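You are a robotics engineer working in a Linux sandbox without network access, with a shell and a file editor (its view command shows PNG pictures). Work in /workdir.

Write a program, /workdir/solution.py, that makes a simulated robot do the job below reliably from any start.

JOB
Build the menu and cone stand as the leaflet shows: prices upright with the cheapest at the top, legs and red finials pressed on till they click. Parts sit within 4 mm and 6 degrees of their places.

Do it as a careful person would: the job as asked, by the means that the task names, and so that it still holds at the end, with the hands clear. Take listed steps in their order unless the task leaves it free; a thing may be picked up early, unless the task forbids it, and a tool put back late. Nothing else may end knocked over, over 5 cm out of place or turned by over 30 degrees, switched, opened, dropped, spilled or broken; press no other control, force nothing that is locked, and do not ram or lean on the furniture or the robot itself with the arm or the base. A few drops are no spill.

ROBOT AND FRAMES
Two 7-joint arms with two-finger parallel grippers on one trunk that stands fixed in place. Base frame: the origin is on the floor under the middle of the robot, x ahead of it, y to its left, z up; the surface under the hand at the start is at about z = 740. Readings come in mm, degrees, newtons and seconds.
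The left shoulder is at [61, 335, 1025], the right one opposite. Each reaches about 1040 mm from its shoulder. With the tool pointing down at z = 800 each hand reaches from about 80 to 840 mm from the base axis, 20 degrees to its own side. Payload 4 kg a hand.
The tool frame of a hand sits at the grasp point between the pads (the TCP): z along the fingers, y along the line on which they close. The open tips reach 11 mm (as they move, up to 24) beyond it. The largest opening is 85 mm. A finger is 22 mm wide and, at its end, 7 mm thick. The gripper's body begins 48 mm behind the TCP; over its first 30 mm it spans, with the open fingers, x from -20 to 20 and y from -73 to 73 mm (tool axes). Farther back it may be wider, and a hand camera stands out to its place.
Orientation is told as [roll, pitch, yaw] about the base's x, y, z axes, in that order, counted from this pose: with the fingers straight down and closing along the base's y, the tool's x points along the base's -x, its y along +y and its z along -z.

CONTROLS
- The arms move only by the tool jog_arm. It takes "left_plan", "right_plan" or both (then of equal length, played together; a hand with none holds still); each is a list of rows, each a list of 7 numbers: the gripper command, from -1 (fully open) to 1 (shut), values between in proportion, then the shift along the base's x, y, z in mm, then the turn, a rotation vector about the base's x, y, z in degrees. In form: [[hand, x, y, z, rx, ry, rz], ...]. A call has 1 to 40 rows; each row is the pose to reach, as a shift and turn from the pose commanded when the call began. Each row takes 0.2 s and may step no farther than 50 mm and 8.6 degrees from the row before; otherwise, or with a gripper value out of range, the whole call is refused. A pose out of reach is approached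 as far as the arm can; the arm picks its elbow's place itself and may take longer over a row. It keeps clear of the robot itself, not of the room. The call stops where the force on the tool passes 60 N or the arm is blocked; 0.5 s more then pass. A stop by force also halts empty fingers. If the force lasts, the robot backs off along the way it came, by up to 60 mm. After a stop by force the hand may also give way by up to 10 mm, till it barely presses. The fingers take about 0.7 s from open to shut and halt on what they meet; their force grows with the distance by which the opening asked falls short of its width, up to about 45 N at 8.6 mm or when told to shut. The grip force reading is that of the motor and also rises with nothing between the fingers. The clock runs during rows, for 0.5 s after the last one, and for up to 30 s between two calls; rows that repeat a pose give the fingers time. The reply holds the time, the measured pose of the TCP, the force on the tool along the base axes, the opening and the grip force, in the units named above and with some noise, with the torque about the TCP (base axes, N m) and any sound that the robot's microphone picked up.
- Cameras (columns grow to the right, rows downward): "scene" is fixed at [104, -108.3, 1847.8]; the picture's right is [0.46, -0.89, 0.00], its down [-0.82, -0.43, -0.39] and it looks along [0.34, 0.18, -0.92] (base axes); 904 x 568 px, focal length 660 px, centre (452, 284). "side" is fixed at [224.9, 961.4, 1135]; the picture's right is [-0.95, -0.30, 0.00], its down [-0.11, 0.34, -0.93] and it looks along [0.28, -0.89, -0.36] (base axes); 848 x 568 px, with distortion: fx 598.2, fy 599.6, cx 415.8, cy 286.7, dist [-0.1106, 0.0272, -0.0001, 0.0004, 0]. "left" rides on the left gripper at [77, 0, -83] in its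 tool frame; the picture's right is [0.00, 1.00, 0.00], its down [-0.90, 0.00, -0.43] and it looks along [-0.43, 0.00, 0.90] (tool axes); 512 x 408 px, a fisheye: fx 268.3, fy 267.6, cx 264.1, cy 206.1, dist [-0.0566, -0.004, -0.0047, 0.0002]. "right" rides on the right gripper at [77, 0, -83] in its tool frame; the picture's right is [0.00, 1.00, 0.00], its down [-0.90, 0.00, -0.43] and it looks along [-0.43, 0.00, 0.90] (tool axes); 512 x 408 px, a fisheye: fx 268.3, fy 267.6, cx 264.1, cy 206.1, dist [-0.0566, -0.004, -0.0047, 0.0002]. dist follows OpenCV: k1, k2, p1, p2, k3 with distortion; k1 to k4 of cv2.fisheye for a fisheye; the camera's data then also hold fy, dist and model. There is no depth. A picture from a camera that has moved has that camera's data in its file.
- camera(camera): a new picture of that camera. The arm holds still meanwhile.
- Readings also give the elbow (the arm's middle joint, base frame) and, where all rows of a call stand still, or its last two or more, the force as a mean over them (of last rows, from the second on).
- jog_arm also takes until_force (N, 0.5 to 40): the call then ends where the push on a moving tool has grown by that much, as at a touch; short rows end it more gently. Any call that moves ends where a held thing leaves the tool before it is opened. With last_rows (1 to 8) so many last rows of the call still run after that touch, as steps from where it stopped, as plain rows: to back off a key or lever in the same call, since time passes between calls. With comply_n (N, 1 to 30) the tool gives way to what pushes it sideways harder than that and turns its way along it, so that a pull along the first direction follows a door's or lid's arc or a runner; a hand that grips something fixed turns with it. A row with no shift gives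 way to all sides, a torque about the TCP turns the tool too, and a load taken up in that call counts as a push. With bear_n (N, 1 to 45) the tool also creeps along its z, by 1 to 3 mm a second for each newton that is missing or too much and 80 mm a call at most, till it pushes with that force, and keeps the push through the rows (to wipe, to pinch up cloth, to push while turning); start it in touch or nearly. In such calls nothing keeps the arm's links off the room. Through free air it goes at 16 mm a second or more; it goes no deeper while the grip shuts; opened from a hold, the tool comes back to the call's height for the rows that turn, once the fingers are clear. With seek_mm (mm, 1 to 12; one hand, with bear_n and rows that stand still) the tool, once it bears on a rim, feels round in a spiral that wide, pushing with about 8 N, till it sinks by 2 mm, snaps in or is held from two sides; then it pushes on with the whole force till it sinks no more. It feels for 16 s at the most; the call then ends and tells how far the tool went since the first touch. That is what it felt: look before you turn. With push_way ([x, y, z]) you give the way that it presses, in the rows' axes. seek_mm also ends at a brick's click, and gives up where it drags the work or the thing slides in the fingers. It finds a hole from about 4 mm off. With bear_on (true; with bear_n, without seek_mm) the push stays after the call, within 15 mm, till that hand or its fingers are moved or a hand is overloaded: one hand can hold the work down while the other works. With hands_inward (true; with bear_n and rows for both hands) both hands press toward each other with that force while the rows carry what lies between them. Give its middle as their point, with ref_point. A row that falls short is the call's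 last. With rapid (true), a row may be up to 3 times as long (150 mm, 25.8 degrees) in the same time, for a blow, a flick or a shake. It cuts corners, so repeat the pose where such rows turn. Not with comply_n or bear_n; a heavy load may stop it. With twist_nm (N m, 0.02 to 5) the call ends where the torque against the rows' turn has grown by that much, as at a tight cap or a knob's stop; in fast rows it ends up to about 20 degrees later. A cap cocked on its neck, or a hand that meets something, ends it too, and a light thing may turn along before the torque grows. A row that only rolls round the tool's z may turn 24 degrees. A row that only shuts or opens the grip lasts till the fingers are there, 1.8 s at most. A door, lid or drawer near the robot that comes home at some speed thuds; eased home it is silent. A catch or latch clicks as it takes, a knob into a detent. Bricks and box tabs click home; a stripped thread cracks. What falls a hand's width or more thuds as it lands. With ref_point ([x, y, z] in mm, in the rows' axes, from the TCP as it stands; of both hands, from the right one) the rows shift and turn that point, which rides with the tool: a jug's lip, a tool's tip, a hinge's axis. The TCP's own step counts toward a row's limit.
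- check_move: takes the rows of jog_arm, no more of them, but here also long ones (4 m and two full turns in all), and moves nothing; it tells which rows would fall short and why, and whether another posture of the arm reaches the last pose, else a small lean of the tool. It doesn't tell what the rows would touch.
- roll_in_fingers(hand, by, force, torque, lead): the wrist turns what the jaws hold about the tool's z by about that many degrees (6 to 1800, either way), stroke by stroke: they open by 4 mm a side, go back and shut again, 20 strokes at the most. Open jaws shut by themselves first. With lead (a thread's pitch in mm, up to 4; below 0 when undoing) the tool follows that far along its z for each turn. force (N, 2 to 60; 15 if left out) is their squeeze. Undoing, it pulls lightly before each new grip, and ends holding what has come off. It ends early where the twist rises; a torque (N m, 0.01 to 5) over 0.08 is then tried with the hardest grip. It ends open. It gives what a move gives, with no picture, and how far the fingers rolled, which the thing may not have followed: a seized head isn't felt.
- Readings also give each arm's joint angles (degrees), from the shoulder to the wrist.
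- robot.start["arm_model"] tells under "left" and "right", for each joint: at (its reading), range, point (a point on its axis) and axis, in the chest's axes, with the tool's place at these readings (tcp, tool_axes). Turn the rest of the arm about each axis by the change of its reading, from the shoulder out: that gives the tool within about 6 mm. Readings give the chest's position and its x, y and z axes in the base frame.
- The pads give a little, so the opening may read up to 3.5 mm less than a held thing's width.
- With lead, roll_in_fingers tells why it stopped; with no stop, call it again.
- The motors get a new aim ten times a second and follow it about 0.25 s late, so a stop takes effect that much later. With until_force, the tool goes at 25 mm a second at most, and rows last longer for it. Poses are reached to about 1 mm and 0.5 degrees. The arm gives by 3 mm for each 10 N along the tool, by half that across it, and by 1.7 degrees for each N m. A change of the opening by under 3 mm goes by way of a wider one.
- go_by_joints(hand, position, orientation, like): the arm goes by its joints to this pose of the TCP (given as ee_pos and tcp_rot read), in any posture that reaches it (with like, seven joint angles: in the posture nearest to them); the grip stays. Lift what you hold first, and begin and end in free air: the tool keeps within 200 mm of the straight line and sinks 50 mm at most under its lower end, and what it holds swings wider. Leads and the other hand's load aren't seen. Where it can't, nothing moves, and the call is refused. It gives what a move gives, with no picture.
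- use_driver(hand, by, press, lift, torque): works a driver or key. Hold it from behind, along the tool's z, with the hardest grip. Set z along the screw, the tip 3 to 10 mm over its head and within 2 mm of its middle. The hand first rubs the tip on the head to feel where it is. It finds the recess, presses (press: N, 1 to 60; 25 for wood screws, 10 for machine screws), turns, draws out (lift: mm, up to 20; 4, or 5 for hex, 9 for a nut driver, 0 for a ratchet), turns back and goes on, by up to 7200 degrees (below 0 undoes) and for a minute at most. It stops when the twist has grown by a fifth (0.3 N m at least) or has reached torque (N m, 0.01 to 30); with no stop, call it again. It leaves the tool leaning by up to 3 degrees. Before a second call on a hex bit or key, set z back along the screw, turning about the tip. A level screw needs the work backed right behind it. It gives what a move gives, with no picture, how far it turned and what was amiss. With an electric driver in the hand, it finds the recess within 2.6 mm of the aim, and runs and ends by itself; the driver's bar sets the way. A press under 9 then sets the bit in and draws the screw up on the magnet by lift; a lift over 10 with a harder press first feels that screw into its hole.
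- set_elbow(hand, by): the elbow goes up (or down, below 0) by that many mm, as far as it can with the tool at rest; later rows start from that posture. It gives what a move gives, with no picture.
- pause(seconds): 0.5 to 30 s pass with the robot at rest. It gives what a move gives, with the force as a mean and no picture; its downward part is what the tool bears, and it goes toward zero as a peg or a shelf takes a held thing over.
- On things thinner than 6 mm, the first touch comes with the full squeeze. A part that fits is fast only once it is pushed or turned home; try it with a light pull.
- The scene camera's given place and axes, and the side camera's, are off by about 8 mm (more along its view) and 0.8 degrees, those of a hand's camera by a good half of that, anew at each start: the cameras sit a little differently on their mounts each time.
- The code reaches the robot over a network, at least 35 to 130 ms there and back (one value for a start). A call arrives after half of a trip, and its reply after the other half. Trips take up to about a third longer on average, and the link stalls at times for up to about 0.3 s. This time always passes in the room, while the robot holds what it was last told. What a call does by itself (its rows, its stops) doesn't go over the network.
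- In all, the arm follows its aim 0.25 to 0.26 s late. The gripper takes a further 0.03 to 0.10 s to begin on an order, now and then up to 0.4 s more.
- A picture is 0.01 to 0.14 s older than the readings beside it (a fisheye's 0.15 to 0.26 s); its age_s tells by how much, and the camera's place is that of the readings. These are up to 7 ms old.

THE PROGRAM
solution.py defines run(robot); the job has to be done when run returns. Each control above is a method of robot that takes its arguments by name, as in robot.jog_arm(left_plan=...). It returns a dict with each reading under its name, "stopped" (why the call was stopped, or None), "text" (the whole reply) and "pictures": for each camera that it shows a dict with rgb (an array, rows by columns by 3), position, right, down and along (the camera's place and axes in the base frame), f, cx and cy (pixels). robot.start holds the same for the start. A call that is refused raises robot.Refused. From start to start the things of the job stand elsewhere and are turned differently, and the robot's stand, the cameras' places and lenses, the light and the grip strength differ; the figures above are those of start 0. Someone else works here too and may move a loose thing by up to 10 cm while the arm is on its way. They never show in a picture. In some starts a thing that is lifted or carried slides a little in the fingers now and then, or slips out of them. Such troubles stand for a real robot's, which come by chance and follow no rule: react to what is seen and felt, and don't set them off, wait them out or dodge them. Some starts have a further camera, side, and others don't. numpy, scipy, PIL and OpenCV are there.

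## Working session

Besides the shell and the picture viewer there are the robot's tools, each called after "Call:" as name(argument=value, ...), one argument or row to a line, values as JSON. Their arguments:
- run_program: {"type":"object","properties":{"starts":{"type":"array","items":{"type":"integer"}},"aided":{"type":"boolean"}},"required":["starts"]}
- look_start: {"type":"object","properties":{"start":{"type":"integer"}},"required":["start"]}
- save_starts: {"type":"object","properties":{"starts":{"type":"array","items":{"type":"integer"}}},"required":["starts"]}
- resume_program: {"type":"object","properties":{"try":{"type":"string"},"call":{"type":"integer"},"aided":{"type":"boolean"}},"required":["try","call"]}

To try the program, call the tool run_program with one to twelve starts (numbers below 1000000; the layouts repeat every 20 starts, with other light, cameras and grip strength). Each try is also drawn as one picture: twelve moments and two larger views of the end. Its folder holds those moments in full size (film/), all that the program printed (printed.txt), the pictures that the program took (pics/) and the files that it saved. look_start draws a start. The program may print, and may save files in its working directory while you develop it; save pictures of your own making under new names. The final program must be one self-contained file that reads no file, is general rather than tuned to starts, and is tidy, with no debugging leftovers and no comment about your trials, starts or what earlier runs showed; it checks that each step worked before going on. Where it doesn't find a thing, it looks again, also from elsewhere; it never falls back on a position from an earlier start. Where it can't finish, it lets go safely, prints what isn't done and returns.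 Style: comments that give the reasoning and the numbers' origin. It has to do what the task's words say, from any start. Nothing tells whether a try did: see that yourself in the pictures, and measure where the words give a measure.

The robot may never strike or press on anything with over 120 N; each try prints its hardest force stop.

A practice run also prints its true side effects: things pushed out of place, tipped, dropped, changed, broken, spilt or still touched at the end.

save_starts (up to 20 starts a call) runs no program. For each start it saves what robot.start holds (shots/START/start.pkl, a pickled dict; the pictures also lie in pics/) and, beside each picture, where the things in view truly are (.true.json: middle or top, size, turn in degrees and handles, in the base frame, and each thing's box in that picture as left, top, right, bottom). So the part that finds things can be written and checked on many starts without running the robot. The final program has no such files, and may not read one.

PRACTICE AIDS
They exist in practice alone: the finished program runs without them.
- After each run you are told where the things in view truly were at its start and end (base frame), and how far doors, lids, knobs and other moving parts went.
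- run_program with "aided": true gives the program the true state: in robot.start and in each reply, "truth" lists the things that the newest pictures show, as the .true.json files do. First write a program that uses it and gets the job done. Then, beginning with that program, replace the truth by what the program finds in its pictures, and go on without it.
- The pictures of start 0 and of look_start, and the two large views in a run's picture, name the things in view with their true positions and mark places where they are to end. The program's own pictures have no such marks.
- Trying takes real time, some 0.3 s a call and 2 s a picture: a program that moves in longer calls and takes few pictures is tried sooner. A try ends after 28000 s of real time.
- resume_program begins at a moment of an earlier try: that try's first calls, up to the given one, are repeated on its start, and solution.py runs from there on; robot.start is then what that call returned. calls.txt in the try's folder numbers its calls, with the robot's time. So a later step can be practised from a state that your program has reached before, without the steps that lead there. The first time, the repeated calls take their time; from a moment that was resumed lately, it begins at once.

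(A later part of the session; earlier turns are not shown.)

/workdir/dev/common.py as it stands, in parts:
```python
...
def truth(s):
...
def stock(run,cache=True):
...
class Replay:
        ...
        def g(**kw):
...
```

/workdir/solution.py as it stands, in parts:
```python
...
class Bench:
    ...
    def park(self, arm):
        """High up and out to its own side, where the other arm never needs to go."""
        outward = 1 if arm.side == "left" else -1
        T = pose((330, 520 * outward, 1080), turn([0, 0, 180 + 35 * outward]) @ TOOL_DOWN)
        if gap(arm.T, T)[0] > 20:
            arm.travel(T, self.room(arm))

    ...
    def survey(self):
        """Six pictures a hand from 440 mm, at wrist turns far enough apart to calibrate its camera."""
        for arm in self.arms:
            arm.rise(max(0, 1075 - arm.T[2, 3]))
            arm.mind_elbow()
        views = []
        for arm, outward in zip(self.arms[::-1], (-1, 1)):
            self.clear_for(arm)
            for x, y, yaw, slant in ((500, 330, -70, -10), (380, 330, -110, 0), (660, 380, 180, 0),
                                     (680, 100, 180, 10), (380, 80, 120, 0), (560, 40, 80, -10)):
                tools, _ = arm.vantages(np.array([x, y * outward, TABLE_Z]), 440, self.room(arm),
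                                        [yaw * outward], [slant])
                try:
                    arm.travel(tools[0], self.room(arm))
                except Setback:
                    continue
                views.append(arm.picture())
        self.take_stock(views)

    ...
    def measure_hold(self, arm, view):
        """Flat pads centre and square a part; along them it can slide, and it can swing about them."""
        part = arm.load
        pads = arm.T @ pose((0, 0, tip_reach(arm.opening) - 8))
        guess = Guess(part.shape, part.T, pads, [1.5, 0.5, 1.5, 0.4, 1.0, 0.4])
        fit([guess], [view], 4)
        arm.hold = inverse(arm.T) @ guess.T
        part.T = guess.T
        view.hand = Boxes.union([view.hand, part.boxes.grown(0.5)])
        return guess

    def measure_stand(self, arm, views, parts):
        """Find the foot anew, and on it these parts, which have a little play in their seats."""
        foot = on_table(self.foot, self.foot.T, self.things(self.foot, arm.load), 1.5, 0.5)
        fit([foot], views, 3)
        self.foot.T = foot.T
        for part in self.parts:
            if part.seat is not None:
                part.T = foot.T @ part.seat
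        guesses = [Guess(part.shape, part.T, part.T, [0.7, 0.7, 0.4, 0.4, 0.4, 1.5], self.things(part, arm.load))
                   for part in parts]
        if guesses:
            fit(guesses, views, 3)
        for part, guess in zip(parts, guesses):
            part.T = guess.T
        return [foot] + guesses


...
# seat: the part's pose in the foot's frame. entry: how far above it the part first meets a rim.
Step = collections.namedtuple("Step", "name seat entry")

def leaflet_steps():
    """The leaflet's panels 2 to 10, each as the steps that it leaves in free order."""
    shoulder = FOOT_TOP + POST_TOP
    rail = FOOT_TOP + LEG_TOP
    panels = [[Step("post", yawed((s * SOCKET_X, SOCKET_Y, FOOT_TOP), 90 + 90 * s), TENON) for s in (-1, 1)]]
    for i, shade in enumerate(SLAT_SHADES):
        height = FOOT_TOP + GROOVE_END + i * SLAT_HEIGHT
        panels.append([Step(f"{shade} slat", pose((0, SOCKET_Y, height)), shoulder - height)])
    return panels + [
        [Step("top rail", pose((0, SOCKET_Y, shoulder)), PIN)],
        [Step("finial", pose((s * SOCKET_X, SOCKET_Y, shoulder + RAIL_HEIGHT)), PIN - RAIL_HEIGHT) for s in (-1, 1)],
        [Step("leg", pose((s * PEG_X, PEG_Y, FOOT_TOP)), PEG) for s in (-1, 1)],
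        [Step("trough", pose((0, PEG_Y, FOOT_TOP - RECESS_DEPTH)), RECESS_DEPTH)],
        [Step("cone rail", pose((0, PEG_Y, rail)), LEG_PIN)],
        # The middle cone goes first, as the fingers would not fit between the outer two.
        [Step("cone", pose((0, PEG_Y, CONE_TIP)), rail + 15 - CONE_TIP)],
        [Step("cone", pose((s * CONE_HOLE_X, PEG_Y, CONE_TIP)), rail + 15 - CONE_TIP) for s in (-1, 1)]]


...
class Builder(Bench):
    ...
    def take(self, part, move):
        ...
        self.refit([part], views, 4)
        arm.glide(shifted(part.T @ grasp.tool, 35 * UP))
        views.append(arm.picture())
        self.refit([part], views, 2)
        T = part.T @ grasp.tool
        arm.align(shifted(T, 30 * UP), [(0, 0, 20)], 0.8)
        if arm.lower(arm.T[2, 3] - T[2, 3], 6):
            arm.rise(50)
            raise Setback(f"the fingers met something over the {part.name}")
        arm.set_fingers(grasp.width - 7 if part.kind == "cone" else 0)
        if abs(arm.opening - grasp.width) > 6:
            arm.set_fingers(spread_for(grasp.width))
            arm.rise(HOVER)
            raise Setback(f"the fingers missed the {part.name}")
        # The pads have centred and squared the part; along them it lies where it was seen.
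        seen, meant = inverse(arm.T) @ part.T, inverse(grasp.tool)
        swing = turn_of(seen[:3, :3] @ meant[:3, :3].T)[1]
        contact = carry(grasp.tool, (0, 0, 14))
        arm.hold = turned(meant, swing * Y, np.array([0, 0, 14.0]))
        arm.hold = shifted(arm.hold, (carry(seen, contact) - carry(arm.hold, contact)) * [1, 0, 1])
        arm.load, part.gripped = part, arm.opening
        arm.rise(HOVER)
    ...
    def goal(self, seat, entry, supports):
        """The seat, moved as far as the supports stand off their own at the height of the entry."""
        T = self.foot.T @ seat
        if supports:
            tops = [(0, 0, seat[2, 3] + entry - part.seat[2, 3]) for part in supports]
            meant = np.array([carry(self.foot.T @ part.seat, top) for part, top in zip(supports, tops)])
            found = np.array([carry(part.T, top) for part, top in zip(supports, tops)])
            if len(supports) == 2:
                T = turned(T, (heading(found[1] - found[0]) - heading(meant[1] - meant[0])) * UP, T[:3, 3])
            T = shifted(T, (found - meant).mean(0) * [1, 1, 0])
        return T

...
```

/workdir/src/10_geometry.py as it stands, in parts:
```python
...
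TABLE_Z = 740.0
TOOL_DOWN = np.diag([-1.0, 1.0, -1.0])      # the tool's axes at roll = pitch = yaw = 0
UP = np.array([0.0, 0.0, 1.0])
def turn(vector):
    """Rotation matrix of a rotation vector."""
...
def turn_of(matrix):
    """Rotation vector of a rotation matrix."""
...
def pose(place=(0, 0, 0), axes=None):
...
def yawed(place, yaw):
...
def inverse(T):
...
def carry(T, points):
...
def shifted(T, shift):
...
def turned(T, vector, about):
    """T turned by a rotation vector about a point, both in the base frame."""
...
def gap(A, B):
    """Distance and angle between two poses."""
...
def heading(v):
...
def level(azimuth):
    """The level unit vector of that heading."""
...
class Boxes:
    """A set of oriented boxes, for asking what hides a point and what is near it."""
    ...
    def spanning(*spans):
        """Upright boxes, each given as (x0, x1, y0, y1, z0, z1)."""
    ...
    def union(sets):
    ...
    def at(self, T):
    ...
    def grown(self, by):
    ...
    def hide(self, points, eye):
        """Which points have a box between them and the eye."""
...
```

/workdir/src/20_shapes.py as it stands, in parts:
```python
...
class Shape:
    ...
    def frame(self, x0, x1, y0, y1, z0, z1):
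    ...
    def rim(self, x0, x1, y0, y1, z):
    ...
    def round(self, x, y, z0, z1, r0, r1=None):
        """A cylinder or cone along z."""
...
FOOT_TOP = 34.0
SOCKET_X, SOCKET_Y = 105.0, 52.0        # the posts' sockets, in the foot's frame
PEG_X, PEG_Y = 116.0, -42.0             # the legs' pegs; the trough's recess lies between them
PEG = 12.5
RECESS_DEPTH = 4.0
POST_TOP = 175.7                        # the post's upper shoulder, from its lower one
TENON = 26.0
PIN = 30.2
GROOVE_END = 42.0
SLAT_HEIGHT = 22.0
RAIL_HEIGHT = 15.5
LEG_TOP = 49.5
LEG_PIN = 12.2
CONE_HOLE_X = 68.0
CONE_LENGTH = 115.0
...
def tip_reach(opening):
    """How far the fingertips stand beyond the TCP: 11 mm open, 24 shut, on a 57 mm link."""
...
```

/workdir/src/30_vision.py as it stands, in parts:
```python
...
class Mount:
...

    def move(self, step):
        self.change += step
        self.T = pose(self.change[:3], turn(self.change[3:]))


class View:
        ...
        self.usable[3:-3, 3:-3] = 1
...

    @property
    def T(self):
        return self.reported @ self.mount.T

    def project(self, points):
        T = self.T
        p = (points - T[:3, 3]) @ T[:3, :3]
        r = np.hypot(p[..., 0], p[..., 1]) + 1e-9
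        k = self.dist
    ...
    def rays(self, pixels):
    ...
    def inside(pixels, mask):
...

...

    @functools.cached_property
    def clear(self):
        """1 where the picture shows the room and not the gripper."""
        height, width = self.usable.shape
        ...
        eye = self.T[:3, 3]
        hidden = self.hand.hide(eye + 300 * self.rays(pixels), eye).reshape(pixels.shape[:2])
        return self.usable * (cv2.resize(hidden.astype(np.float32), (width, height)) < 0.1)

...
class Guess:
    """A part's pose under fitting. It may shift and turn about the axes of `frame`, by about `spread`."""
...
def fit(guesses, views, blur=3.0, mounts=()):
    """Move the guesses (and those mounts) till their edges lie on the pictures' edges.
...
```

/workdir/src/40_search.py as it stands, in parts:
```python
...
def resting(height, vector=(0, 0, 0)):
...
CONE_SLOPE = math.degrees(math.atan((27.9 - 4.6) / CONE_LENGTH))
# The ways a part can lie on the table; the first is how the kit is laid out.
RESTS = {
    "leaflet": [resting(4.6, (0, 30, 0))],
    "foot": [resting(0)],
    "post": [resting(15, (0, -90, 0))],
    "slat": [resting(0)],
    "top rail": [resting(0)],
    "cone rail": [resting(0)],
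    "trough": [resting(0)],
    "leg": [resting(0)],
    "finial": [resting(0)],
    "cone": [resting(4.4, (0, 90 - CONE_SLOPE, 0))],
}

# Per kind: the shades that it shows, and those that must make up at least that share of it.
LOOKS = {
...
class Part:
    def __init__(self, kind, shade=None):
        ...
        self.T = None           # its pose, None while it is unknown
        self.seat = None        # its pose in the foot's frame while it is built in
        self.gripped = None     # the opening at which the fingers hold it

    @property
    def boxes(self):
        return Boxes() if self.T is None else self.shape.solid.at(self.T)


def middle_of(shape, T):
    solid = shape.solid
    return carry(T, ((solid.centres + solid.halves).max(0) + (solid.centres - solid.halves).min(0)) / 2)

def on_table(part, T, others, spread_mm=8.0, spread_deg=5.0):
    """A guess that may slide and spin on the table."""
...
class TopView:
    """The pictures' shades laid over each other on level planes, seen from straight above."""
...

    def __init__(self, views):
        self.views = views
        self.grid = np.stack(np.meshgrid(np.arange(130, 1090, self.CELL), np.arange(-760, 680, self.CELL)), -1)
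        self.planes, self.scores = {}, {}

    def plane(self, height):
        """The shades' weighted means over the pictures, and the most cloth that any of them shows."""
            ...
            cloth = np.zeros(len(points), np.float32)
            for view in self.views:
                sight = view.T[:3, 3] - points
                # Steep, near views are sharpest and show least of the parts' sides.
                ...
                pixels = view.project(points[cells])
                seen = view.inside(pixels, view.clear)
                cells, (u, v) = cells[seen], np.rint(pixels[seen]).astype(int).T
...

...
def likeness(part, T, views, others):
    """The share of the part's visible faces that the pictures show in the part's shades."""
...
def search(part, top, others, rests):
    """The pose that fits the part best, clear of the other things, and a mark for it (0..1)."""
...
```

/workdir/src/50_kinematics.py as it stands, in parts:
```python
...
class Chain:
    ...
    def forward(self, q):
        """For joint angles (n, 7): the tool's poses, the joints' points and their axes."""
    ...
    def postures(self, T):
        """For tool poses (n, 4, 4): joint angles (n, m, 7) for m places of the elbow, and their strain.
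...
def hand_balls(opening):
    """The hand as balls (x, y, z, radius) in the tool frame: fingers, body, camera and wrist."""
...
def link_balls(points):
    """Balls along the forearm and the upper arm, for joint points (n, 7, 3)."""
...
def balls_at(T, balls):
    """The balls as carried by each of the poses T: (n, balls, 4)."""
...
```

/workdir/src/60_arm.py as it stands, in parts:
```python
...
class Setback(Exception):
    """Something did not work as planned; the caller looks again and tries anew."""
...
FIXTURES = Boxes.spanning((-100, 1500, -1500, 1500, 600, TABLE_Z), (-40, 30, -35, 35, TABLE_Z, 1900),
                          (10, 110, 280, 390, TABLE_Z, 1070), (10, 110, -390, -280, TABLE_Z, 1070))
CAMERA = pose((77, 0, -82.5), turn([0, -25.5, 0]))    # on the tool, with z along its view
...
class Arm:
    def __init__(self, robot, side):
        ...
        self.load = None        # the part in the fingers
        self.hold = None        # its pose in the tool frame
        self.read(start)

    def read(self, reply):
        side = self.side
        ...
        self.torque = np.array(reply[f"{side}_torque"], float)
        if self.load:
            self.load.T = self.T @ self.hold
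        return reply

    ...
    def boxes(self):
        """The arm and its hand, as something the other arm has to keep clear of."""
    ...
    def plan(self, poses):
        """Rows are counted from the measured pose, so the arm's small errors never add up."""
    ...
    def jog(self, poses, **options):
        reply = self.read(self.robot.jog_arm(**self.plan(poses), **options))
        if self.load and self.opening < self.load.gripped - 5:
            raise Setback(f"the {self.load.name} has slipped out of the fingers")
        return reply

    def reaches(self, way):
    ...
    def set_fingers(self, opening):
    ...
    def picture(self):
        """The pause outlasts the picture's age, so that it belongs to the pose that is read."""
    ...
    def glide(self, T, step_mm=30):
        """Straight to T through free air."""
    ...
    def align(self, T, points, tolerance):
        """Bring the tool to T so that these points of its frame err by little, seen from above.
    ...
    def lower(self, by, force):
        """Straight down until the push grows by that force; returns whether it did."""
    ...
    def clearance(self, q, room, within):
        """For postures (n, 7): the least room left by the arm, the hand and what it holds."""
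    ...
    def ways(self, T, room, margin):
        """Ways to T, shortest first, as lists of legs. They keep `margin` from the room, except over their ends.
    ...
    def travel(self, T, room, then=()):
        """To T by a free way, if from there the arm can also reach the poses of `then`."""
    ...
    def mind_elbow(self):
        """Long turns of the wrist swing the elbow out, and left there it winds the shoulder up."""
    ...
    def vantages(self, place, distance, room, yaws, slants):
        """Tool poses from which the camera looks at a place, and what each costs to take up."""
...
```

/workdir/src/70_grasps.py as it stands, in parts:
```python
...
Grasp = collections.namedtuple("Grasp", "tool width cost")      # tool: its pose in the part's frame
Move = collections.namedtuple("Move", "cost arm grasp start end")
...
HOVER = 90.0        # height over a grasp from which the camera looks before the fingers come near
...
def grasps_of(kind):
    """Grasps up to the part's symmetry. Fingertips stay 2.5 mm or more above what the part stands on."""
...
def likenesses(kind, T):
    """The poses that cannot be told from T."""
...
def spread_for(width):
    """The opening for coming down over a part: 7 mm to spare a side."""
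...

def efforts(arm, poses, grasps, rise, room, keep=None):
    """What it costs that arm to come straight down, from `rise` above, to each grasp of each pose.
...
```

```bash
cd /workdir && python3 - <<'EOF'
def sub(f,a,b,c=1):
    s=open(f).read(); assert a in s,(f,a); open(f,'w').write(s.replace(a,b,c))
f='src/40_search.py'
s=open(f).read()
a=s.index('RESTS = {'); b=s.index('# Per kind: the shades')
s=s[:a]+'''RESTS = {
    "leaflet": [resting(4.6, (0, 30, 0))],
    "foot": [resting(0)],
    "post": [resting(15, (0, -90, 0)) @ yawed((0, 0, 0), roll) for roll in (0, 90, 180, 270)],
    "slat": [resting(0), resting(6, (90, 0, 0))],
    "top rail": [resting(0), resting(14.5, (102, 0, 0))],
    "cone rail": [resting(0)],
    "trough": [resting(0), resting(16.6, (180, 0, 0))],
    "leg": [resting(0), resting(12, (0, 90, 0))],
    "finial": [resting(0)],
    "cone": [resting(4.4, (0, 90 - CONE_SLOPE, 0)), resting(CONE_LENGTH, (180, 0, 0))],
}

'''+s[b:]
open(f,'w').write(s)
sub(f,'''        self.seat = None        # its pose in the foot's frame while it is built in
''','''        self.missed = None      # while it is unknown: the place around which to look first
        self.seat = None        # its pose in the foot's frame while it stands on the foot
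        self.step = None        # the step of the leaflet that it fulfils there
''')
sub(f,'''        self.gripped = None     # the opening at which the fingers hold it
''','''        self.gripped = None     # the opening at which the fingers hold it
        self.relays = 0         # how often it was put down on its way
''')
sub(f,'''    def __init__(self, views):
        self.views = views
''','''    def __init__(self, views, screens=None):
        """`screens` are tall things, whose shades must not be taken for something on the table behind them."""
        self.views = views
        self.masks = [view.clear(screens or Boxes()) for view in views]
''')
sub(f,'''            for view in self.views:
                sight''','''            for view, mask in zip(self.views, self.masks):
                sight''')
sub(f,'view.inside(pixels, view.clear)','view.inside(pixels, mask)')
f='src/30_vision.py'
sub(f,'''    @functools.cached_property
    def clear(self):
        """1 where the picture shows the room and not the gripper."""''','''    def clear(self, screens):
        """1 where the picture shows neither the gripper nor those boxes."""''')
sub(f,'self.hand.hide(eye + 300 * self.rays(pixels), eye)','Boxes.union([self.hand, screens]).hide(eye + 1500 * self.rays(pixels), eye)')
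sub(f,'''    def move(self, step):
        self.change += step
        self.T = self.frame''','''    @property
    def sure(self):
        """A right fit is firm by 0.6 or more, one that has caught on the wrong edges by under 0.45."""
        return self.firmness > 0.48 and self.support > 0.45 and self.doubt[:3].max() < 2

    def move(self, step):
        self.change += step
        self.T = self.frame''')

f='src/60_arm.py'
sub(f,'''        self.hold = None        # its pose in the tool frame
''','''        self.hold = None        # its pose in the tool frame
        self.taken = None       # the same as it was grasped, which single pictures cannot better much
        self.heard = ""         # the sounds since the last grasp
''')
sub(f,'''        if self.load:
            self.load.T = self.T @ self.hold
        return reply''','''        self.heard += str(reply.get("heard", ""))
        if self.load and ("left the tool" in str(reply["stopped"])
                          or self.opening < max(self.load.gripped - 8, self.asked) + 1):
            part, self.load = self.load, None
            part.lose()
            raise Setback(f"the {part.name} has slipped out of the fingers")
        if self.load:
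            self.load.T = self.T @ self.hold
        return reply''')
sub(f,'''        reply = self.read(self.robot.jog_arm(**self.plan(poses), **options))
        if self.load and self.opening < self.load.gripped - 5:
            raise Setback(f"the {self.load.name} has slipped out of the fingers")
        return reply
''','''        return self.read(self.robot.jog_arm(**self.plan(poses), **options))
''')
sub('src/40_search.py','''        return Boxes() if self.T is None else self.shape.solid.at(self.T)
''','''        return Boxes() if self.T is None else self.shape.solid.at(self.T)

    def lose(self):
        self.missed = middle_of(self.shape, self.T) * [1, 1, 0] + TABLE_Z * UP
        self.T = self.seat = self.step = None
''')

f='src/70_grasps.py'
s=open(f).read()
a=s.index('def efforts(')
s=s[:a]+'''def efforts(arm, poses, grasps, rise, room):
    """What it costs that arm to come straight down, from `rise` above, to each grasp of each pose.

    Returns an array (poses, grasps); infinite where the joints or the room forbid it.
    """
    cost = np.full(len(poses) * len(grasps), np.inf)
    if len(cost):
        tools = (poses[:, None] @ np.array([g.tool for g in grasps])[None]).reshape(-1, 4, 4)
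        hand = hand_balls(spread_for(grasps[0].width)).copy()
        hand[hand[:, 3] > 10, 3] += 3       # the body's shape is less well known than the fingers'
        lowest = (tools[:, 2, :3] @ hand[:, :3].T - hand[:, 3]).min(1) + tools[:, 2, 3]
        tried = np.flatnonzero((tools[:, 2, 2] < -0.17) & (lowest > TABLE_Z))
        for some in np.array_split(tried, len(tried) // 500 + 1) if len(tried) else []:
            low, low_strain = arm.chain.postures(tools[some])
            high, high_strain = arm.chain.postures(tools[some] + pose(rise * UP) - np.eye(4))
            strain = np.where(abs(high - low)[..., 4:].max(2) < 70, (low_strain + high_strain) / 2, np.inf)
            easy = np.isfinite(strain.min(1))
            if not easy.any():
                continue
            q, some = low[np.arange(len(low)), strain.argmin(1)][easy], some[easy]
            balls = np.concatenate([balls_at(tools[some], hand), link_balls(arm.chain.forward(q)[1])], 1)
            # The fingertips are meant to come close to what lies below, so the room at the sides
            # is judged a little higher up.
            below, beside = (room.clearance((balls + [0, 0, up, 0]).reshape(-1, 4), 10).reshape(len(q), -1).min(1)
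                             for up in (0, 8))
            cost[some] = strain.min(1)[easy] + np.where((below > 0.8) & (beside > 2.5),
                                                        (np.clip(9 - beside, 0, None) / 4) ** 2, np.inf)
    return cost.reshape(len(poses), len(grasps))


def best_move(arms, kind, start, end, rise, room):
    """The easiest way to carry a part from one pose to another in one grasp, or None."""
    starts, ends = likenesses(kind, start), likenesses(kind, end)
    moves = []
    for arm in arms:
        taking = efforts(arm, starts, grasps_of(kind), HOVER, room)
        usable = np.flatnonzero(np.isfinite(taking.min(0)))
        grasps, taking = [grasps_of(kind)[i] for i in usable], taking[:, usable]
        setting = efforts(arm, ends, grasps, rise, room)
        moves += [Move(taking[:, i].min() + setting[:, i].min() + grasp.cost, arm, grasp,
                       starts[taking[:, i].argmin()], ends[setting[:, i].argmin()]) for i, grasp in enumerate(grasps)]
    return min((move for move in moves if np.isfinite(move.cost)), key=lambda move: move.cost, default=None)


def link_costs(arms, kind, T, rise, spots, room):
    """For each of many spots, about what the easiest move between it and the pose T costs."""
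    poses = np.concatenate([likenesses(kind, spot) for spot in spots])
    best = np.full(len(spots), np.inf)
    for arm in arms:
        there = efforts(arm, likenesses(kind, T), grasps_of(kind), rise, room).min(0) + [g.cost for g in grasps_of(kind)]
        order = [i for i in np.argsort(there) if np.isfinite(there[i])]
        order = order[:3] + order[3::len(order) // 6 + 1]       # the best grasps, and a spread of the rest
        if order:
            here = efforts(arm, poses, [grasps_of(kind)[i] for i in order], HOVER, room) + there[order]
            best = np.minimum(best, here.reshape(len(spots), -1).min(1))
    return best
'''
open(f,'w').write(s)
EOF
cat > src/80_bench.py <<'EOF'
# ======================================================================
# Keeping track of what lies where
# ======================================================================

SLAT_SHADES = ("pink", "brown", "purple", "orange", "yellow", "white")     # dearest first

# Travelling hands stay above the tallest loose part (56 mm), wherever it may have been moved.
BLANKET = Boxes.spanning((150, 1500, -1500, 1500, 700, TABLE_Z + 56))


class Bench:
    def __init__(self, robot):
        self.robot = robot
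        self.arms = [Arm(robot, side) for side in ("left", "right")]
        # Big and telling things come first, as what is found is ruled out for the rest.
        self.parts = [Part(kind) for kind in ("foot", "leaflet", "top rail", "cone rail", "post", "post", "trough",
                                              "cone", "cone", "cone")]
        self.parts += [Part("slat", shade) for shade in SLAT_SHADES]
        self.parts += [Part(kind) for kind in ("leg", "leg", "finial", "finial")]
        self.foot, self.leaflet = self.parts[:2]
        self.table = None       # the cloth's outline

    def things(self, *without):
        return Boxes.union(part.boxes for part in self.parts if part not in without)

    def room(self, arm):
        """All that the arm and its load have to keep clear of on their ways."""
        unknown = [] if self.leaflet.T is not None else [Boxes.spanning((250, 1300, -900, 900, 700, 1010))]
        return Boxes.union([FIXTURES, BLANKET, self.things(arm.load), *unknown]
                           + [other.boxes for other in self.arms if other is not arm])

    def park(self, arm):
        """High up and out to its own side, where the other arm never needs to go."""
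        outward = 1 if arm.side == "left" else -1
        T = pose((330, 520 * outward, 1080), turn([0, 0, 180 + 35 * outward]) @ TOOL_DOWN)
        if gap(arm.T, T)[0] > 20:
            arm.travel(T, self.room(arm))

    def clear_for(self, arm):
        for other in self.arms:
            if other is not arm:
                self.park(other)

    # -- looking over the table -------------------------------------------

    def survey(self):
        """Six pictures a hand from 440 mm, at wrist turns far enough apart to calibrate its camera."""
        views = []
        for arm, outward in zip(self.arms[::-1], (-1, 1)):
            self.clear_for(arm)
            for x, y, yaw, slant in ((500, 330, -70, -10), (380, 330, -110, 0), (660, 380, 180, 0),
                                     (680, 100, 180, 10), (380, 80, 120, 0), (560, 40, 80, -10)):
                tools, _ = arm.vantages(np.array([x, y * outward, TABLE_Z]), 440, self.room(arm),
                                        [yaw * outward], [slant])
                try:
                    arm.travel(tools[0], self.room(arm))
                except Setback:
                    continue
                views.append(arm.picture())
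        return views

    def take_stock(self, views):
        top = TopView(views)
        mounts = [arm.mount for arm in self.arms]
        for part in self.parts:
            self.find(part, top, RESTS[part.kind][:1])
            if part is self.foot and part.T is not None:    # a first calibration helps with the rest
                self.refit([part], views, 5, mounts)
        self.refit([part for part in self.parts if part.T is not None and part is not self.leaflet], views, 2.5, mounts)
        cloth = cv2.morphologyEx(np.uint8(top.plane(0)[0][..., 0] > 128), cv2.MORPH_OPEN, np.ones((5, 5), np.uint8))
        self.table = cv2.convexHull(np.float32(top.grid[cloth > 0]))

    def find(self, part, top, rests):
        T, mark = search(part, top, self.things(part), rests)
        part.T = T if mark > 0.1 else None

    def refit(self, parts, views, blur, mounts=()):
        guesses = [on_table(part, part.T, self.things(part)) for part in parts]
        fit(guesses, views, blur, mounts)
        for part, guess in zip(parts, guesses):
            part.T = guess.T
        return guesses

    def look_around(self, place, distance, count):
        """Pictures of a place from that many sides, by the nearer hand."""
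        arm = self.arms[int(place[1] < 0)]
        self.clear_for(arm)
        tools, cost = arm.vantages(place, distance, self.room(arm), range(0, 360, 30), (-25, -10, 5, 20, 35))
        eyes = (tools @ CAMERA)[:, :3, 3]
        screens = Boxes.union(part.boxes for part in self.parts if part.seat is not None or part is self.leaflet)
        around = place + 20 * UP + np.array([r * level(yaw) for r in (30, 100) for yaw in range(0, 360, 45)])
        cost += [4 * screens.hide(around, eye).mean() for eye in eyes]
        views = []
        for _ in range(2 * count):
            i = cost.argmin()
            if len(views) == count or np.isinf(cost[i]):
                break
            cost += 3 * np.exp(-(np.linalg.norm(eyes - eyes[i], axis=1) / 120) ** 2)
            cost[i] = np.inf
            try:
                arm.travel(tools[i], self.room(arm))
            except Setback:
                continue
            views.append(arm.picture())
        return views

    def look_for(self, part):
        """First around where the part went missing, then over the whole table."""
        for near in (True, False) if part.missed is not None else (False,):
            views = self.look_around(part.missed, 330, 3) if near else self.survey()
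            if not views:
                continue
            top = TopView(views, Boxes.union(other.boxes for other in self.parts if other.seat is not None))
            self.find(part, top, RESTS[part.kind])
            note("look for", part.name, near, None if part.T is None else (middle_of(part.shape, part.T), part.T[2, :3]))  # dev
            if part.T is not None:
                return

    def confirm(self, part, views, blur):
        """Fit a loose part to close pictures; if they don't show it there, it has been moved."""
        guess = on_table(part, part.T, self.things(part))
        fit([guess], views, blur)
        if not guess.sure or likeness(part, guess.T, views, guess.others) < 0.5:
            note("unsure", guess.change, guess.firmness, guess.support, guess.doubt)  # dev
            part.lose()
            raise Setback(f"the {part.name} is not where it was")
        part.T = guess.T

    # -- close measuring --------------------------------------------------

    def measure_hold(self, arm, view):
        """Flat pads centre and square a part; along them it can slide, and it can swing about them."""
        part = arm.load
        pads = arm.T @ pose((0, 0, tip_reach(arm.opening) - 8))
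        guess = Guess(part.shape, arm.T @ arm.taken, pads, [0.7, 0.6, 0.4, 0.3, 0.5, 0.4])
        fit([guess], [view], 3)
        if not guess.sure:
            note("hold unsure", round(guess.firmness, 2), round(guess.support, 2))  # dev
            for x, z, swing in itertools.product((-8, 0, 8), (0, 8), (-10, 0, 10)):
                other = Guess(part.shape, pads @ pose((x, 0, z), turn(swing * Y)) @ inverse(pads) @ part.T,
                              pads, [4, 0.6, 4, 0.3, 5, 0.4])
                fit([other], [view], 8)
                if other.firmness * other.support > guess.firmness * guess.support + 0.05:
                    guess = other
                    arm.taken = inverse(arm.T) @ guess.T
            note("slid", inverse(pads) @ guess.T @ inverse(part.T) @ pads[:, 3], round(gap(guess.T, part.T)[1]), round(guess.firmness, 2), round(guess.support, 2))  # dev
        arm.hold = inverse(arm.T) @ guess.T
        part.T = guess.T
        view.hand = Boxes.union([view.hand, part.boxes.grown(0.5)])
        return guess

    def measure_stand(self, arm, views, parts):
        """Find the foot anew, and on it these parts, which have a little play in their seats."""
        foot = on_table(self.foot, self.foot.T, self.things(self.foot, arm.load), 1.5, 0.5)
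        fit([foot], views, 3)
        self.foot.T = foot.T
        for part in self.parts:
            if part.seat is not None:
                part.T = foot.T @ part.seat
        guesses = [Guess(part.shape, part.T, part.T, [0.7, 0.7, 0.4, 0.4, 0.4, 1.5], self.things(part, arm.load))
                   for part in parts]
        if guesses:
            fit(guesses, views, 3)
        for part, guess in zip(parts, guesses):
            part.T = guess.T
        return [foot] + guesses


EOF
cat > src/90_job.py <<'EOF'
# ======================================================================
# The job
# ======================================================================

# seat: the part's pose in the foot's frame. entry: how far above it the part first meets a rim.
Step = collections.namedtuple("Step", "name seat entry")

CONE_TIP = 33.5         # a cone stands on the trough's floor


def leaflet_steps():
    """The leaflet's panels 2 to 10, each as the steps that it leaves in free order."""
    shoulder = FOOT_TOP + POST_TOP
    rail = FOOT_TOP + LEG_TOP + 1
    panels = [[Step("post", yawed((s * SOCKET_X, SOCKET_Y, FOOT_TOP), 90 + 90 * s), TENON) for s in (-1, 1)]]
    for i, shade in enumerate(SLAT_SHADES):
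        height = FOOT_TOP + GROOVE_END + i * SLAT_HEIGHT
        panels.append([Step(f"{shade} slat", pose((0, SOCKET_Y, height)), shoulder - height)])
    return panels + [
        [Step("top rail", pose((0, SOCKET_Y, shoulder)), PIN)],
        [Step("finial", pose((s * SOCKET_X, SOCKET_Y, shoulder + RAIL_HEIGHT + 1)), PIN - RAIL_HEIGHT - 1) for s in (-1, 1)],
        [Step("leg", pose((s * PEG_X, PEG_Y, FOOT_TOP + 0.5)), PEG) for s in (-1, 1)],
        [Step("trough", pose((0, PEG_Y, FOOT_TOP - RECESS_DEPTH)), RECESS_DEPTH)],
        [Step("cone rail", pose((0, PEG_Y, rail)), LEG_PIN)],
        # The middle cone goes first, as the fingers would not fit between the outer two.
        [Step("cone", pose((0, PEG_Y, CONE_TIP)), rail + 15 - CONE_TIP)],
        [Step("cone", pose((s * CONE_HOLE_X, PEG_Y, CONE_TIP)), rail + 15 - CONE_TIP) for s in (-1, 1)]]


# The parts that a kind is put onto, where that is not the foot.
SUPPORTS = {"slat": "post", "top rail": "post", "finial": "post", "cone rail": "leg", "cone": "cone rail"}

# The points of a part that have to find their way in.
TIPS = {"post": [(0, 0, -TENON)], "slat": [(-96, 0, 0), (96, 0, 0)], "top rail": [(-105, 0, 0), (105, 0, 0)],
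        "cone rail": [(-116, 0, 0), (116, 0, 0)], "trough": [(-90, 0, 0), (90, 0, 0)]}

LOOK_OVER = 55.0        # height over the entry from which the stand is looked at first

# A move, and the step that it is to fulfil; without one the part is only put down for a new grasp.
Errand = collections.namedtuple("Errand", "cost part move step")


class Builder(Bench):
    # -- planning ---------------------------------------------------------

    def spots_for(self, part, count):
        """Poses at which the part could lie on the cloth, 35 mm clear of its edge and of all else."""
        others = Boxes.union([FIXTURES.at(pose(-100 * UP)), self.things(part)])
        rest = RESTS[part.kind][0]
        rest = shifted(rest, -middle_of(part.shape, rest) * [1, 1, 0])
        spots = []
        for x, y, yaw in np.random.default_rng(part.relays).uniform((280, -480, 0), (720, 480, 360), (30 * count, 3)):
            T = yawed((x, y, TABLE_Z), yaw) @ rest
            skin = carry(T, part.shape.skin)
            if (len(spots) < count and others.clearance(np.c_[skin, np.zeros(len(skin))], 36).min() > 35
                    and min(cv2.pointPolygonTest(self.table, p, True) for p in skin[::3, :2].tolist()) > 35):
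                spots.append(T)
        return spots

    def relay(self, part, step, room):
        """The first move of the easiest pair of moves, with a new grasp between them."""
        end, rise = self.foot.T @ step.seat, step.entry + LOOK_OVER
        spots = self.spots_for(part, 150)
        if part.kind == "post":     # stood in its socket back to front, a post can be taken from above
            spots.append(end @ yawed((0, 0, 0), 180))
        if not spots:
            return None
        second = link_costs(self.arms, part.kind, end, rise, spots, room)
        total = second + link_costs(self.arms, part.kind, part.T, HOVER, spots, room)
        i = total.argmin()
        move = best_move(self.arms, part.kind, part.T, spots[i], HOVER, room) if np.isfinite(total[i]) else None
        # Each further grasp is a chance for a mishap, so it has to be well worth it.
        return move and Errand(move.cost + second[i] + 2 + 3 * part.relays, part, move, None)

    def choose(self, steps):
        """The easiest errand toward one of these steps."""
        pairs = [(part, step, Boxes.union([FIXTURES, self.things(part)])) for step in steps for part in self.parts
                 if part.name == step.name and part.step is None and part.T is not None]
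        errands = []
        for part, step, room in pairs:
            move = best_move(self.arms, part.kind, part.T, self.foot.T @ step.seat, step.entry + LOOK_OVER, room)
            if move:
                errands.append(Errand(move.cost, part, move, step))
        if all(errand.cost > 2.5 for errand in errands):
            errands += filter(None, (self.relay(*pair) for pair in pairs))
        if not errands:
            raise Setback(f"no hand can bring the {steps[0].name} to its place")
        return min(errands, key=lambda errand: errand.cost)

    # -- taking and putting down --------------------------------------------

    def take(self, part, move):
        arm, grasp = move.arm, move.grasp
        self.clear_for(arm)
        part.T = move.start
        arm.asked = spread_for(grasp.width)
        arm.travel(shifted(part.T @ grasp.tool, HOVER * UP), self.room(arm), [part.T @ grasp.tool])
        views = [arm.picture()]
        self.confirm(part, views, 4)
        arm.glide(shifted(part.T @ grasp.tool, 35 * UP))
        self.confirm(part, [arm.picture()], 3)
        T = part.T @ grasp.tool
        arm.align(shifted(T, 30 * UP), [(0, 0, 20)], 1.2)
        if arm.lower(arm.T[2, 3] - T[2, 3], 6):
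            part.lose()
            raise Setback(f"the fingers met something over the {part.name}")
        # Card is held with about 20 N, all else with the whole force.
        arm.set_fingers(grasp.width - 8 if part.kind == "cone" else 0)
        if abs(arm.opening - grasp.width) > 5:
            part.lose()
            raise Setback(f"the fingers missed the {part.name}")
        # The pads have centred and squared the part; along them it lies where it was seen.
        seen, meant = inverse(arm.T) @ part.T, inverse(grasp.tool)
        swing = turn_of(seen[:3, :3] @ meant[:3, :3].T)[1]
        contact = carry(grasp.tool, (0, 0, 14))
        hold = turned(meant, swing * Y, 14 * Z)
        arm.hold = arm.taken = shifted(hold, (carry(seen, contact) - carry(hold, contact)) * [1, 0, 1])
        arm.load, arm.heard, part.gripped, part.seat = part, "", arm.opening, None
        arm.rise(HOVER)
        self.measure_hold(arm, arm.picture())

    def let_go(self, arm, rise):
        part, arm.load = arm.load, None
        arm.set_fingers(spread_for(part.gripped))
        arm.rise(rise)

    def put_down(self, arm, end):
        """On the table, to be grasped anew."""
        part = arm.load
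        arm.travel(shifted(end, HOVER * UP) @ inverse(arm.hold), self.room(arm), [end @ inverse(arm.hold)])
        self.measure_hold(arm, arm.picture())
        arm.glide(shifted(end, 25 * UP) @ inverse(arm.hold))
        arm.lower(25 if part.kind == "cone" else 30, 3)
        self.let_go(arm, HOVER)
        part.T = end
        self.confirm(part, [arm.picture()], 5)

    # -- fitting parts in -----------------------------------------------------

    def supports(self, part, seat):
        found = [other for other in self.parts if other.kind == SUPPORTS.get(part.kind) and other.seat is not None]
        if part.kind == "finial":
            return sorted(found, key=lambda post: abs(post.seat[0, 3] - seat[0, 3]))[:1]
        return found

    def goal(self, seat, entry, supports):
        """The seat, moved as far as the supports stand off their own at the height of the entry."""
        T = self.foot.T @ seat
        if supports:
            tops = [(0, 0, seat[2, 3] + entry - part.seat[2, 3]) for part in supports]
            meant = np.array([carry(self.foot.T @ part.seat, top) for part, top in zip(supports, tops)])
            found = np.array([carry(part.T, top) for part, top in zip(supports, tops)])
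            if len(supports) == 2:
                T = turned(T, (heading(found[1] - found[0]) - heading(meant[1] - meant[0])) * UP, T[:3, 3])
            T = shifted(T, (found - meant).mean(0) * [1, 1, 0])
        return T

    def fit_in(self, arm, end, entry):
        part = arm.load
        seat = inverse(self.foot.T) @ end
        supports = self.supports(part, seat)
        tips = TIPS.get(part.kind, [(0, 0, 0)])
        clicks = part.kind in ("leg", "finial")

        def tool_at(height):
            return shifted(self.goal(seat, entry, supports), height * UP) @ inverse(arm.hold)

        def height():
            return (carry(part.T, tips) - carry(self.foot.T @ seat, tips))[:, 2].mean()

        def home():
            return "snap" in arm.heard if clicks else height() < min(entry / 2, 5)

        arm.travel(tool_at(entry + LOOK_OVER), self.room(arm), [tool_at(0)])
        for attempt in range(3):
            views = []
            for over in (10, None):
                views.append(arm.picture())
                self.measure_hold(arm, views[-1])
                guesses = self.measure_stand(arm, views, supports)
                if over:
                    arm.glide(tool_at(entry + over), 15)
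            error = arm.align(tool_at(entry + 4), carry(arm.hold, tips), 0.4)
            if part.kind == "cone":     # pushed from below, a cone would jump out of the fingers
                arm.lower(height() - 1.5, 3)
            else:
                arm.lower(height() + 6, 5)
            first = height()
            if not home() and part.kind != "cone":
                arm.jog([arm.T] * 3, bear_n=20 if clicks else 10, seek_mm=3, push_way=[0, 0, -1])
                arm.lower(max(height(), 0) + 6, 6)
            if clicks and height() < entry / 2:
                arm.lower(12, 18)
            note("in", home(), f"al {error:.1f} h {first:.1f} {height():.1f}", arm.heard, "stand", [f"{g.firmness:.2f}" for g in guesses], guesses[0].change[[0, 1, 5]])  # dev
            if home():
                break
            arm.rise(entry + LOOK_OVER - height())
        else:
            raise Setback(f"the {part.name} does not go in")
        self.let_go(arm, entry + LOOK_OVER)
        part.seat, part.T = seat, self.foot.T @ seat
        guess = Guess(part.shape, part.T, part.T, [2, 2, 2, 2, 2, 2], self.things(part))
        fit([guess], [arm.picture()], 4)
        note("check", guess.change, round(guess.firmness, 2), round(guess.support, 2))  # dev

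    # -- the whole job --------------------------------------------------------

    def advance(self, steps):
        for part in self.parts:
            if part.T is None and part.name == steps[0].name:
                self.look_for(part)
        cost, part, move, step = self.choose(steps)
        note("==", part.name, move.arm.side, round(cost, 1), "" if step else "RELAY", round(abs(move.arm.q[2])))  # dev
        self.take(part, move)
        if step:
            self.fit_in(move.arm, move.end, step.entry)
            part.step = step
            return
        part.relays += 1
        if move.end[2, 3] > TABLE_Z + FOOT_TOP - 1:
            self.fit_in(move.arm, move.end, TENON)
        else:
            self.put_down(move.arm, move.end)

    def free_hands(self):
        for arm in self.arms:
            if arm.load:
                part = arm.load
                grasp = Grasp(inverse(arm.hold), part.gripped, 0)
                spots = np.array(self.spots_for(part, 100))
                spots = np.concatenate([likenesses(part.kind, spot) for spot in spots])
                cost = efforts(arm, spots, [grasp], HOVER, Boxes.union([FIXTURES, self.things(part)]))[:, 0]
                self.put_down(arm, spots[(cost + [gap(spot, part.T)[0] / 200 for spot in spots]).argmin()])
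            elif arm.T[2, 3] < TABLE_Z + 110:
                arm.set_fingers(max(arm.asked, spread_for(arm.opening)))
                arm.rise(HOVER)

    def build(self):
        for arm in self.arms:
            arm.rise(max(0, 1075 - arm.T[2, 3]))
            arm.mind_elbow()
        self.take_stock(self.survey())
        for panel in leaflet_steps():
            setbacks = 0
            while setbacks < 4:
                steps = [step for step in panel if all(part.step is not step for part in self.parts)]
                if not steps:
                    break
                try:
                    self.free_hands()
                    self.advance(steps)
                except Setback as trouble:
                    setbacks += 1
                    note("SETBACK", trouble)  # dev
        for arm in self.arms:
            self.park(arm)


def run(robot):
    Builder(robot).build()
EOF
cat > dev/t_plan.py <<'EOF'
exec(open('/workdir/dev/common.py').read())
def note(*a):pass
for run in sys.argv[1:]:
    if run[0]=='-':continue
    b=stock(run,'-n' not in sys.argv);b.__class__=Builder;out=[];t0=time.time()
    for panel in leaflet_steps():
        while (steps:=[s for s in panel if all(p.step is not s for p in b.parts)]):
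            try: cost,part,m,step=b.choose(steps)
            except Setback:
                step=steps[0];part=[p for p in b.parts if p.name==step.name and p.step is None][0];out.append(step.name[:4]+':XXX');part.T=b.foot.T@step.seat
            else:
                part.T=m.end
                if not step or cost>1: out.append(f"{part.name[:4]}:{m.arm.side[0]}{cost:.1f}"+('' if step else '>'))
            if step: part.step=step;part.seat=step.seat
            else: part.relays+=1
    print(run[4:],' '.join(out),round(time.time()-t0),flush=True)
EOF
export OMP_NUM_THREADS=1 OPENBLAS_NUM_THREADS=1
python3 dev/t_plan.py -n 006_start8 006_start19 006_start1 006_start13 > /tmp/a 2>&1 & python3 dev/t_plan.py -n 007_start16 007_start2 007_start3 006_start7 > /tmp/b 2>&1; wait; cat /tmp/a /tmp/b
```

```text
start8 post:XXX yell:XXX fini:r3.0 cone:r2.8> 38
start19 post:r2.3> pink:l2.1> yell:r1.2 cone:r2.3> 20
start1 post:r2.2 pink:l2.8> purp:r2.0 yell:l2.4> cone:r1.1 13
start13 post:r5.8> post:r1.7 pink:r1.3 purp:l2.5> yell:l2.8> cone:l1.4 18
start16 post:r1.3 post:XXX pink:XXX brow:XXX purp:XXX oran:XXX yell:XXX whit:l1.9 top :l2.1 fini:r1.1 fini:r2.2 cone:XXX 25
start2 brow:r2.0 cone:r2.9> cone:l1.4 21
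start3 cone:XXX 15
start7 post:r1.4 cone:r3.1> 14
```

```bash
cd /workdir && cat > dev/t2.py <<'EOF'
exec(open('/workdir/dev/common.py').read())
def note(*a):pass
def upto(run,name):
    b=stock(run);b.__class__=Builder
    for panel in leaflet_steps():
        if panel[0].name==name: return b,panel
        for step in panel:
            part=[p for p in b.parts if p.name==step.name and p.step is None][0];part.T=b.foot.T@step.seat;part.step=step;part.seat=step.seat
def show(b,step,rises):
    kind=step.name.split()[-1] if 'slat' in step.name else step.name
    G=grasps_of(kind);room=Boxes.union([FIXTURES,b.things()])
    for rise in rises:
      for arm in b.arms:
        e=efforts(arm,likenesses(kind,b.foot.T@step.seat),G,step.entry+rise,room).min(0);o=np.argsort(e+[g.cost for g in G])[:3]
        print(step.name,rise,arm.side,np.isfinite(e).sum(),[(round(e[i],1),round(G[i].cost,1),carry(G[i].tool,(0,0,14)).round().tolist(),G[i].tool[:3,2].round(1).tolist()) for i in o if np.isfinite(e[i])])
if __name__=='__main__':
    c=stock('007_start16').arms[0].chain;print(c.upper,c.fore,c.hand,c.shoulder)
    for name in('post','pink slat','orange slat','cone rail'):
        b,panel=upto('007_start16',name)
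        for step in panel: print((b.foot.T@step.seat)[:3,3]);show(b,step,(55,15))
    b,panel=upto('006_start8','yellow slat');show(b,panel[0],(55,15));print(b.foot.T[:3,3])
EOF
python3 dev/t2.py | sed 's/np.float64//g' | cut -c1-220
```

```text
420.8131059582188 314.26796848887966 309.49997312904543 [  60.07  329.92 1024.8 ]
[710.07  -7.27 774.04]
post 55 left 58 [((0.0), 0.0, [0.0, -2.0, 131.0], [0.0, 0.7, -0.7]), ((0.0), 0.0, [-2.0, 0.0, 131.0], [0.7, 0.0, -0.7]), ((0.0), 0.0, [-2.0, 0.0, 132.0], [0.8, 0.0, -0.6])]
post 55 right 45 [((0.0), 0.0, [0.0, -2.0, 131.0], [0.0, 0.7, -0.7]), ((0.0), 0.0, [0.0, -2.0, 131.0], [0.0, 0.6, -0.8]), ((0.0), 0.0, [0.0, -2.0, 132.0], [0.0, 0.8, -0.6])]
post 15 left 61 [((0.0), 0.0, [-2.0, 0.0, 131.0], [0.7, 0.0, -0.7]), ((0.0), 0.0, [0.0, -2.0, 131.0], [0.0, 0.7, -0.7]), ((0.0), 0.0, [-2.0, 0.0, 132.0], [0.8, 0.0, -0.6])]
post 15 right 51 [((0.0), 0.0, [0.0, -2.0, 131.0], [0.0, 0.7, -0.7]), ((0.0), 0.0, [0.0, -2.0, 131.0], [0.0, 0.6, -0.8]), ((0.0), 0.0, [0.0, -2.0, 132.0], [0.0, 0.8, -0.6])]
[ 737.37 -215.49  774.04]
post 55 left 9 [((0.8), 0.6, [1.0, 0.0, 133.0], [-0.9, 0.0, -0.4]), ((1.3), 0.4, [1.0, 0.0, 133.0], [-0.9, 0.0, -0.5]), ((0.9), 1.0, [1.0, 0.0, 148.0], [-0.9, 0.0, -0.4])]
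post 55 right 34 [((0.2), 0.0, [0.0, 2.0, 131.0], [0.0, -0.7, -0.7]), ((0.2), 0.0, [0.0, 2.0, 131.0], [0.0, -0.6, -0.8]), ((0.2), 0.0, [0.0, 2.0, 132.0], [0.0, -0.8, -0.6])]
post 15 left 15 [((0.7), 0.6, [1.0, 0.0, 133.0], [-0.9, 0.0, -0.4]), ((1.1), 0.4, [1.0, 0.0, 133.0], [-0.9, 0.0, -0.5]), ((0.8), 1.0, [1.0, 0.0, 148.0], [-0.9, 0.0, -0.4])]
post 15 right 34 [((0.2), 0.0, [0.0, 2.0, 131.0], [0.0, -0.7, -0.7]), ((0.2), 0.0, [0.0, 2.0, 131.0], [0.0, -0.6, -0.8]), ((0.2), 0.0, [0.0, 2.0, 132.0], [0.0, -0.8, -0.6])]
[ 723.72 -111.38  816.04]
pink slat 55 left 0 []
pink slat 55 right 0 []
pink slat 15 left 0 []
pink slat 15 right 0 []
[ 723.71 -111.38  882.04]
orange slat 55 left 0 []
orange slat 55 right 0 []
orange slat 15 left 0 []
orange slat 15 right 0 []
[ 630.52 -123.6   824.53]
cone rail 55 left 37 [((0.0), 0.2, [-1.0, 0.0, 14.0], [-0.6, 0.0, -0.8]), ((0.0), 0.2, [-24.0, 0.0, 13.0], [-0.5, 0.0, -0.8]), ((0.0), 0.3, [-24.0, 0.0, 14.0], [-0.6, 0.0, -0.8])]
cone rail 55 right 48 [((0.0), 0.2, [-24.0, 0.0, 12.0], [-0.4, 0.0, -0.9]), ((0.0), 0.2, [-1.0, 0.0, 14.0], [-0.6, 0.0, -0.8]), ((0.0), 0.2, [-24.0, 0.0, 13.0], [-0.5, 0.0, -0.8])]
cone rail 15 left 42 [((0.0), 0.2, [-1.0, 0.0, 14.0], [-0.6, 0.0, -0.8]), ((0.0), 0.2, [-24.0, 0.0, 13.0], [-0.5, 0.0, -0.8]), ((0.1), 0.2, [-24.0, 0.0, 12.0], [-0.4, 0.0, -0.9])]
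cone rail 15 right 48 [((0.0), 0.2, [-24.0, 0.0, 12.0], [-0.4, 0.0, -0.9]), ((0.0), 0.2, [-1.0, 0.0, 14.0], [-0.6, 0.0, -0.8]), ((0.0), 0.2, [-24.0, 0.0, 13.0], [-0.5, 0.0, -0.8])]
yellow slat 55 left 36 [((0.0), 0.1, [-9.0, 0.0, 18.0], [-0.5, 0.0, -0.8]), ((0.1), 0.0, [-1.0, 0.0, 17.0], [-0.4, 0.0, -0.9]), ((0.0), 0.1, [8.0, 0.0, 17.0], [-0.4, 0.0, -0.9])]
yellow slat 55 right 14 [((0.2), 0.4, [-27.0, 0.0, 18.0], [-0.6, 0.0, -0.8]), ((0.8), 0.1, [-9.0, 0.0, 18.0], [-0.5, 0.0, -0.8]), ((0.3), 0.6, [-36.0, 0.0, 18.0], [-0.6, 0.0, -0.8])]
yellow slat 15 left 42 [((0.0), 0.0, [-1.0, 0.0, 17.0], [-0.4, 0.0, -0.9]), ((0.0), 0.0, [-10.0, 0.0, 17.0], [-0.4, 0.0, -0.9]), ((0.0), 0.1, [-9.0, 0.0, 18.0], [-0.5, 0.0, -0.8])]
yellow slat 15 right 22 [((0.1), 0.4, [-27.0, 0.0, 18.0], [-0.6, 0.0, -0.8]), ((0.4), 0.1, [-9.0, 0.0, 18.0], [-0.5, 0.0, -0.8]), ((0.1), 0.6, [-36.0, 0.0, 18.0], [-0.6, 0.0, -0.8])]
[716.56 -22.97 740.04]
```

```bash
cd /workdir && cat > dev/t3.py <<'EOF'
exec(open('/workdir/dev/common.py').read())
for s in range(20):
    t=truth(s);f=[x for x in t if 'foot' in x['name']][0]
    T=yawed(f['centre'],f['yaw']);b=carry(T,(0,52,0))
    xs=[x['centre'][0] for x in t];ys=[x['centre'][1] for x in t]
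    print(s,f['centre'][:2],f['yaw'],'board',b[:2].round(),'x',min(xs),max(xs),'y',min(ys),max(ys))
EOF
python3 dev/t3.py; python3 dev/mont.py dev/t.png 2 0.8 shots/16/pics/000_scene.png shots/8/pics/000_scene.png
```

```text
0 [524.0, 24.0] -95.0 board [576.  19.] x 290.0 691.0 y -322.0 425.0
1 [641.0, -187.0] -91.0 board [ 693. -188.] x 370.0 787.0 y -527.0 272.0
2 [645.0, -74.0] 87.0 board [593. -71.] x 409.0 786.0 y -435.0 317.0
3 [513.0, -9.0] -93.0 board [565. -12.] x 288.0 759.0 y -370.0 405.0
4 [544.0, -66.0] -81.0 board [595. -58.] x 296.0 802.0 y -443.0 334.0
5 [562.0, -102.0] -88.0 board [ 614. -100.] x 323.0 670.0 y -448.0 323.0
6 [481.0, -37.0] -94.0 board [533. -41.] x 264.0 687.0 y -361.0 408.0
7 [544.0, -154.0] 5.0 board [ 539. -102.] x 226.0 654.0 y -427.0 307.0
8 [717.0, -23.0] -14.0 board [730.  27.] x 391.0 795.0 y -318.0 388.0
9 [542.0, -74.0] -78.0 board [593. -63.] x 253.0 696.0 y -462.0 334.0
10 [511.0, -15.0] -92.0 board [563. -17.] x 289.0 652.0 y -362.0 432.0
11 [520.0, -75.0] -90.0 board [572. -75.] x 267.0 720.0 y -423.0 341.0
12 [477.0, -83.0] -91.0 board [529. -84.] x 209.0 719.0 y -392.0 388.0
13 [634.0, -170.0] -92.0 board [ 686. -172.] x 396.0 864.0 y -499.0 298.0
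14 [538.0, 0.0] -99.0 board [589.  -8.] x 276.0 723.0 y -334.0 410.0
15 [503.0, -190.0] -88.0 board [ 555. -188.] x 268.0 714.0 y -549.0 273.0
16 [672.0, -118.0] -83.0 board [ 724. -112.] x 439.0 836.0 y -528.0 321.0
17 [512.0, -23.0] -91.0 board [564. -24.] x 245.0 703.0 y -331.0 402.0
18 [575.0, -118.0] -85.0 board [ 627. -113.] x 348.0 794.0 y -523.0 245.0
19 [685.0, -174.0] -167.0 board [ 697. -225.] x 341.0 809.0 y -520.0 252.0
```

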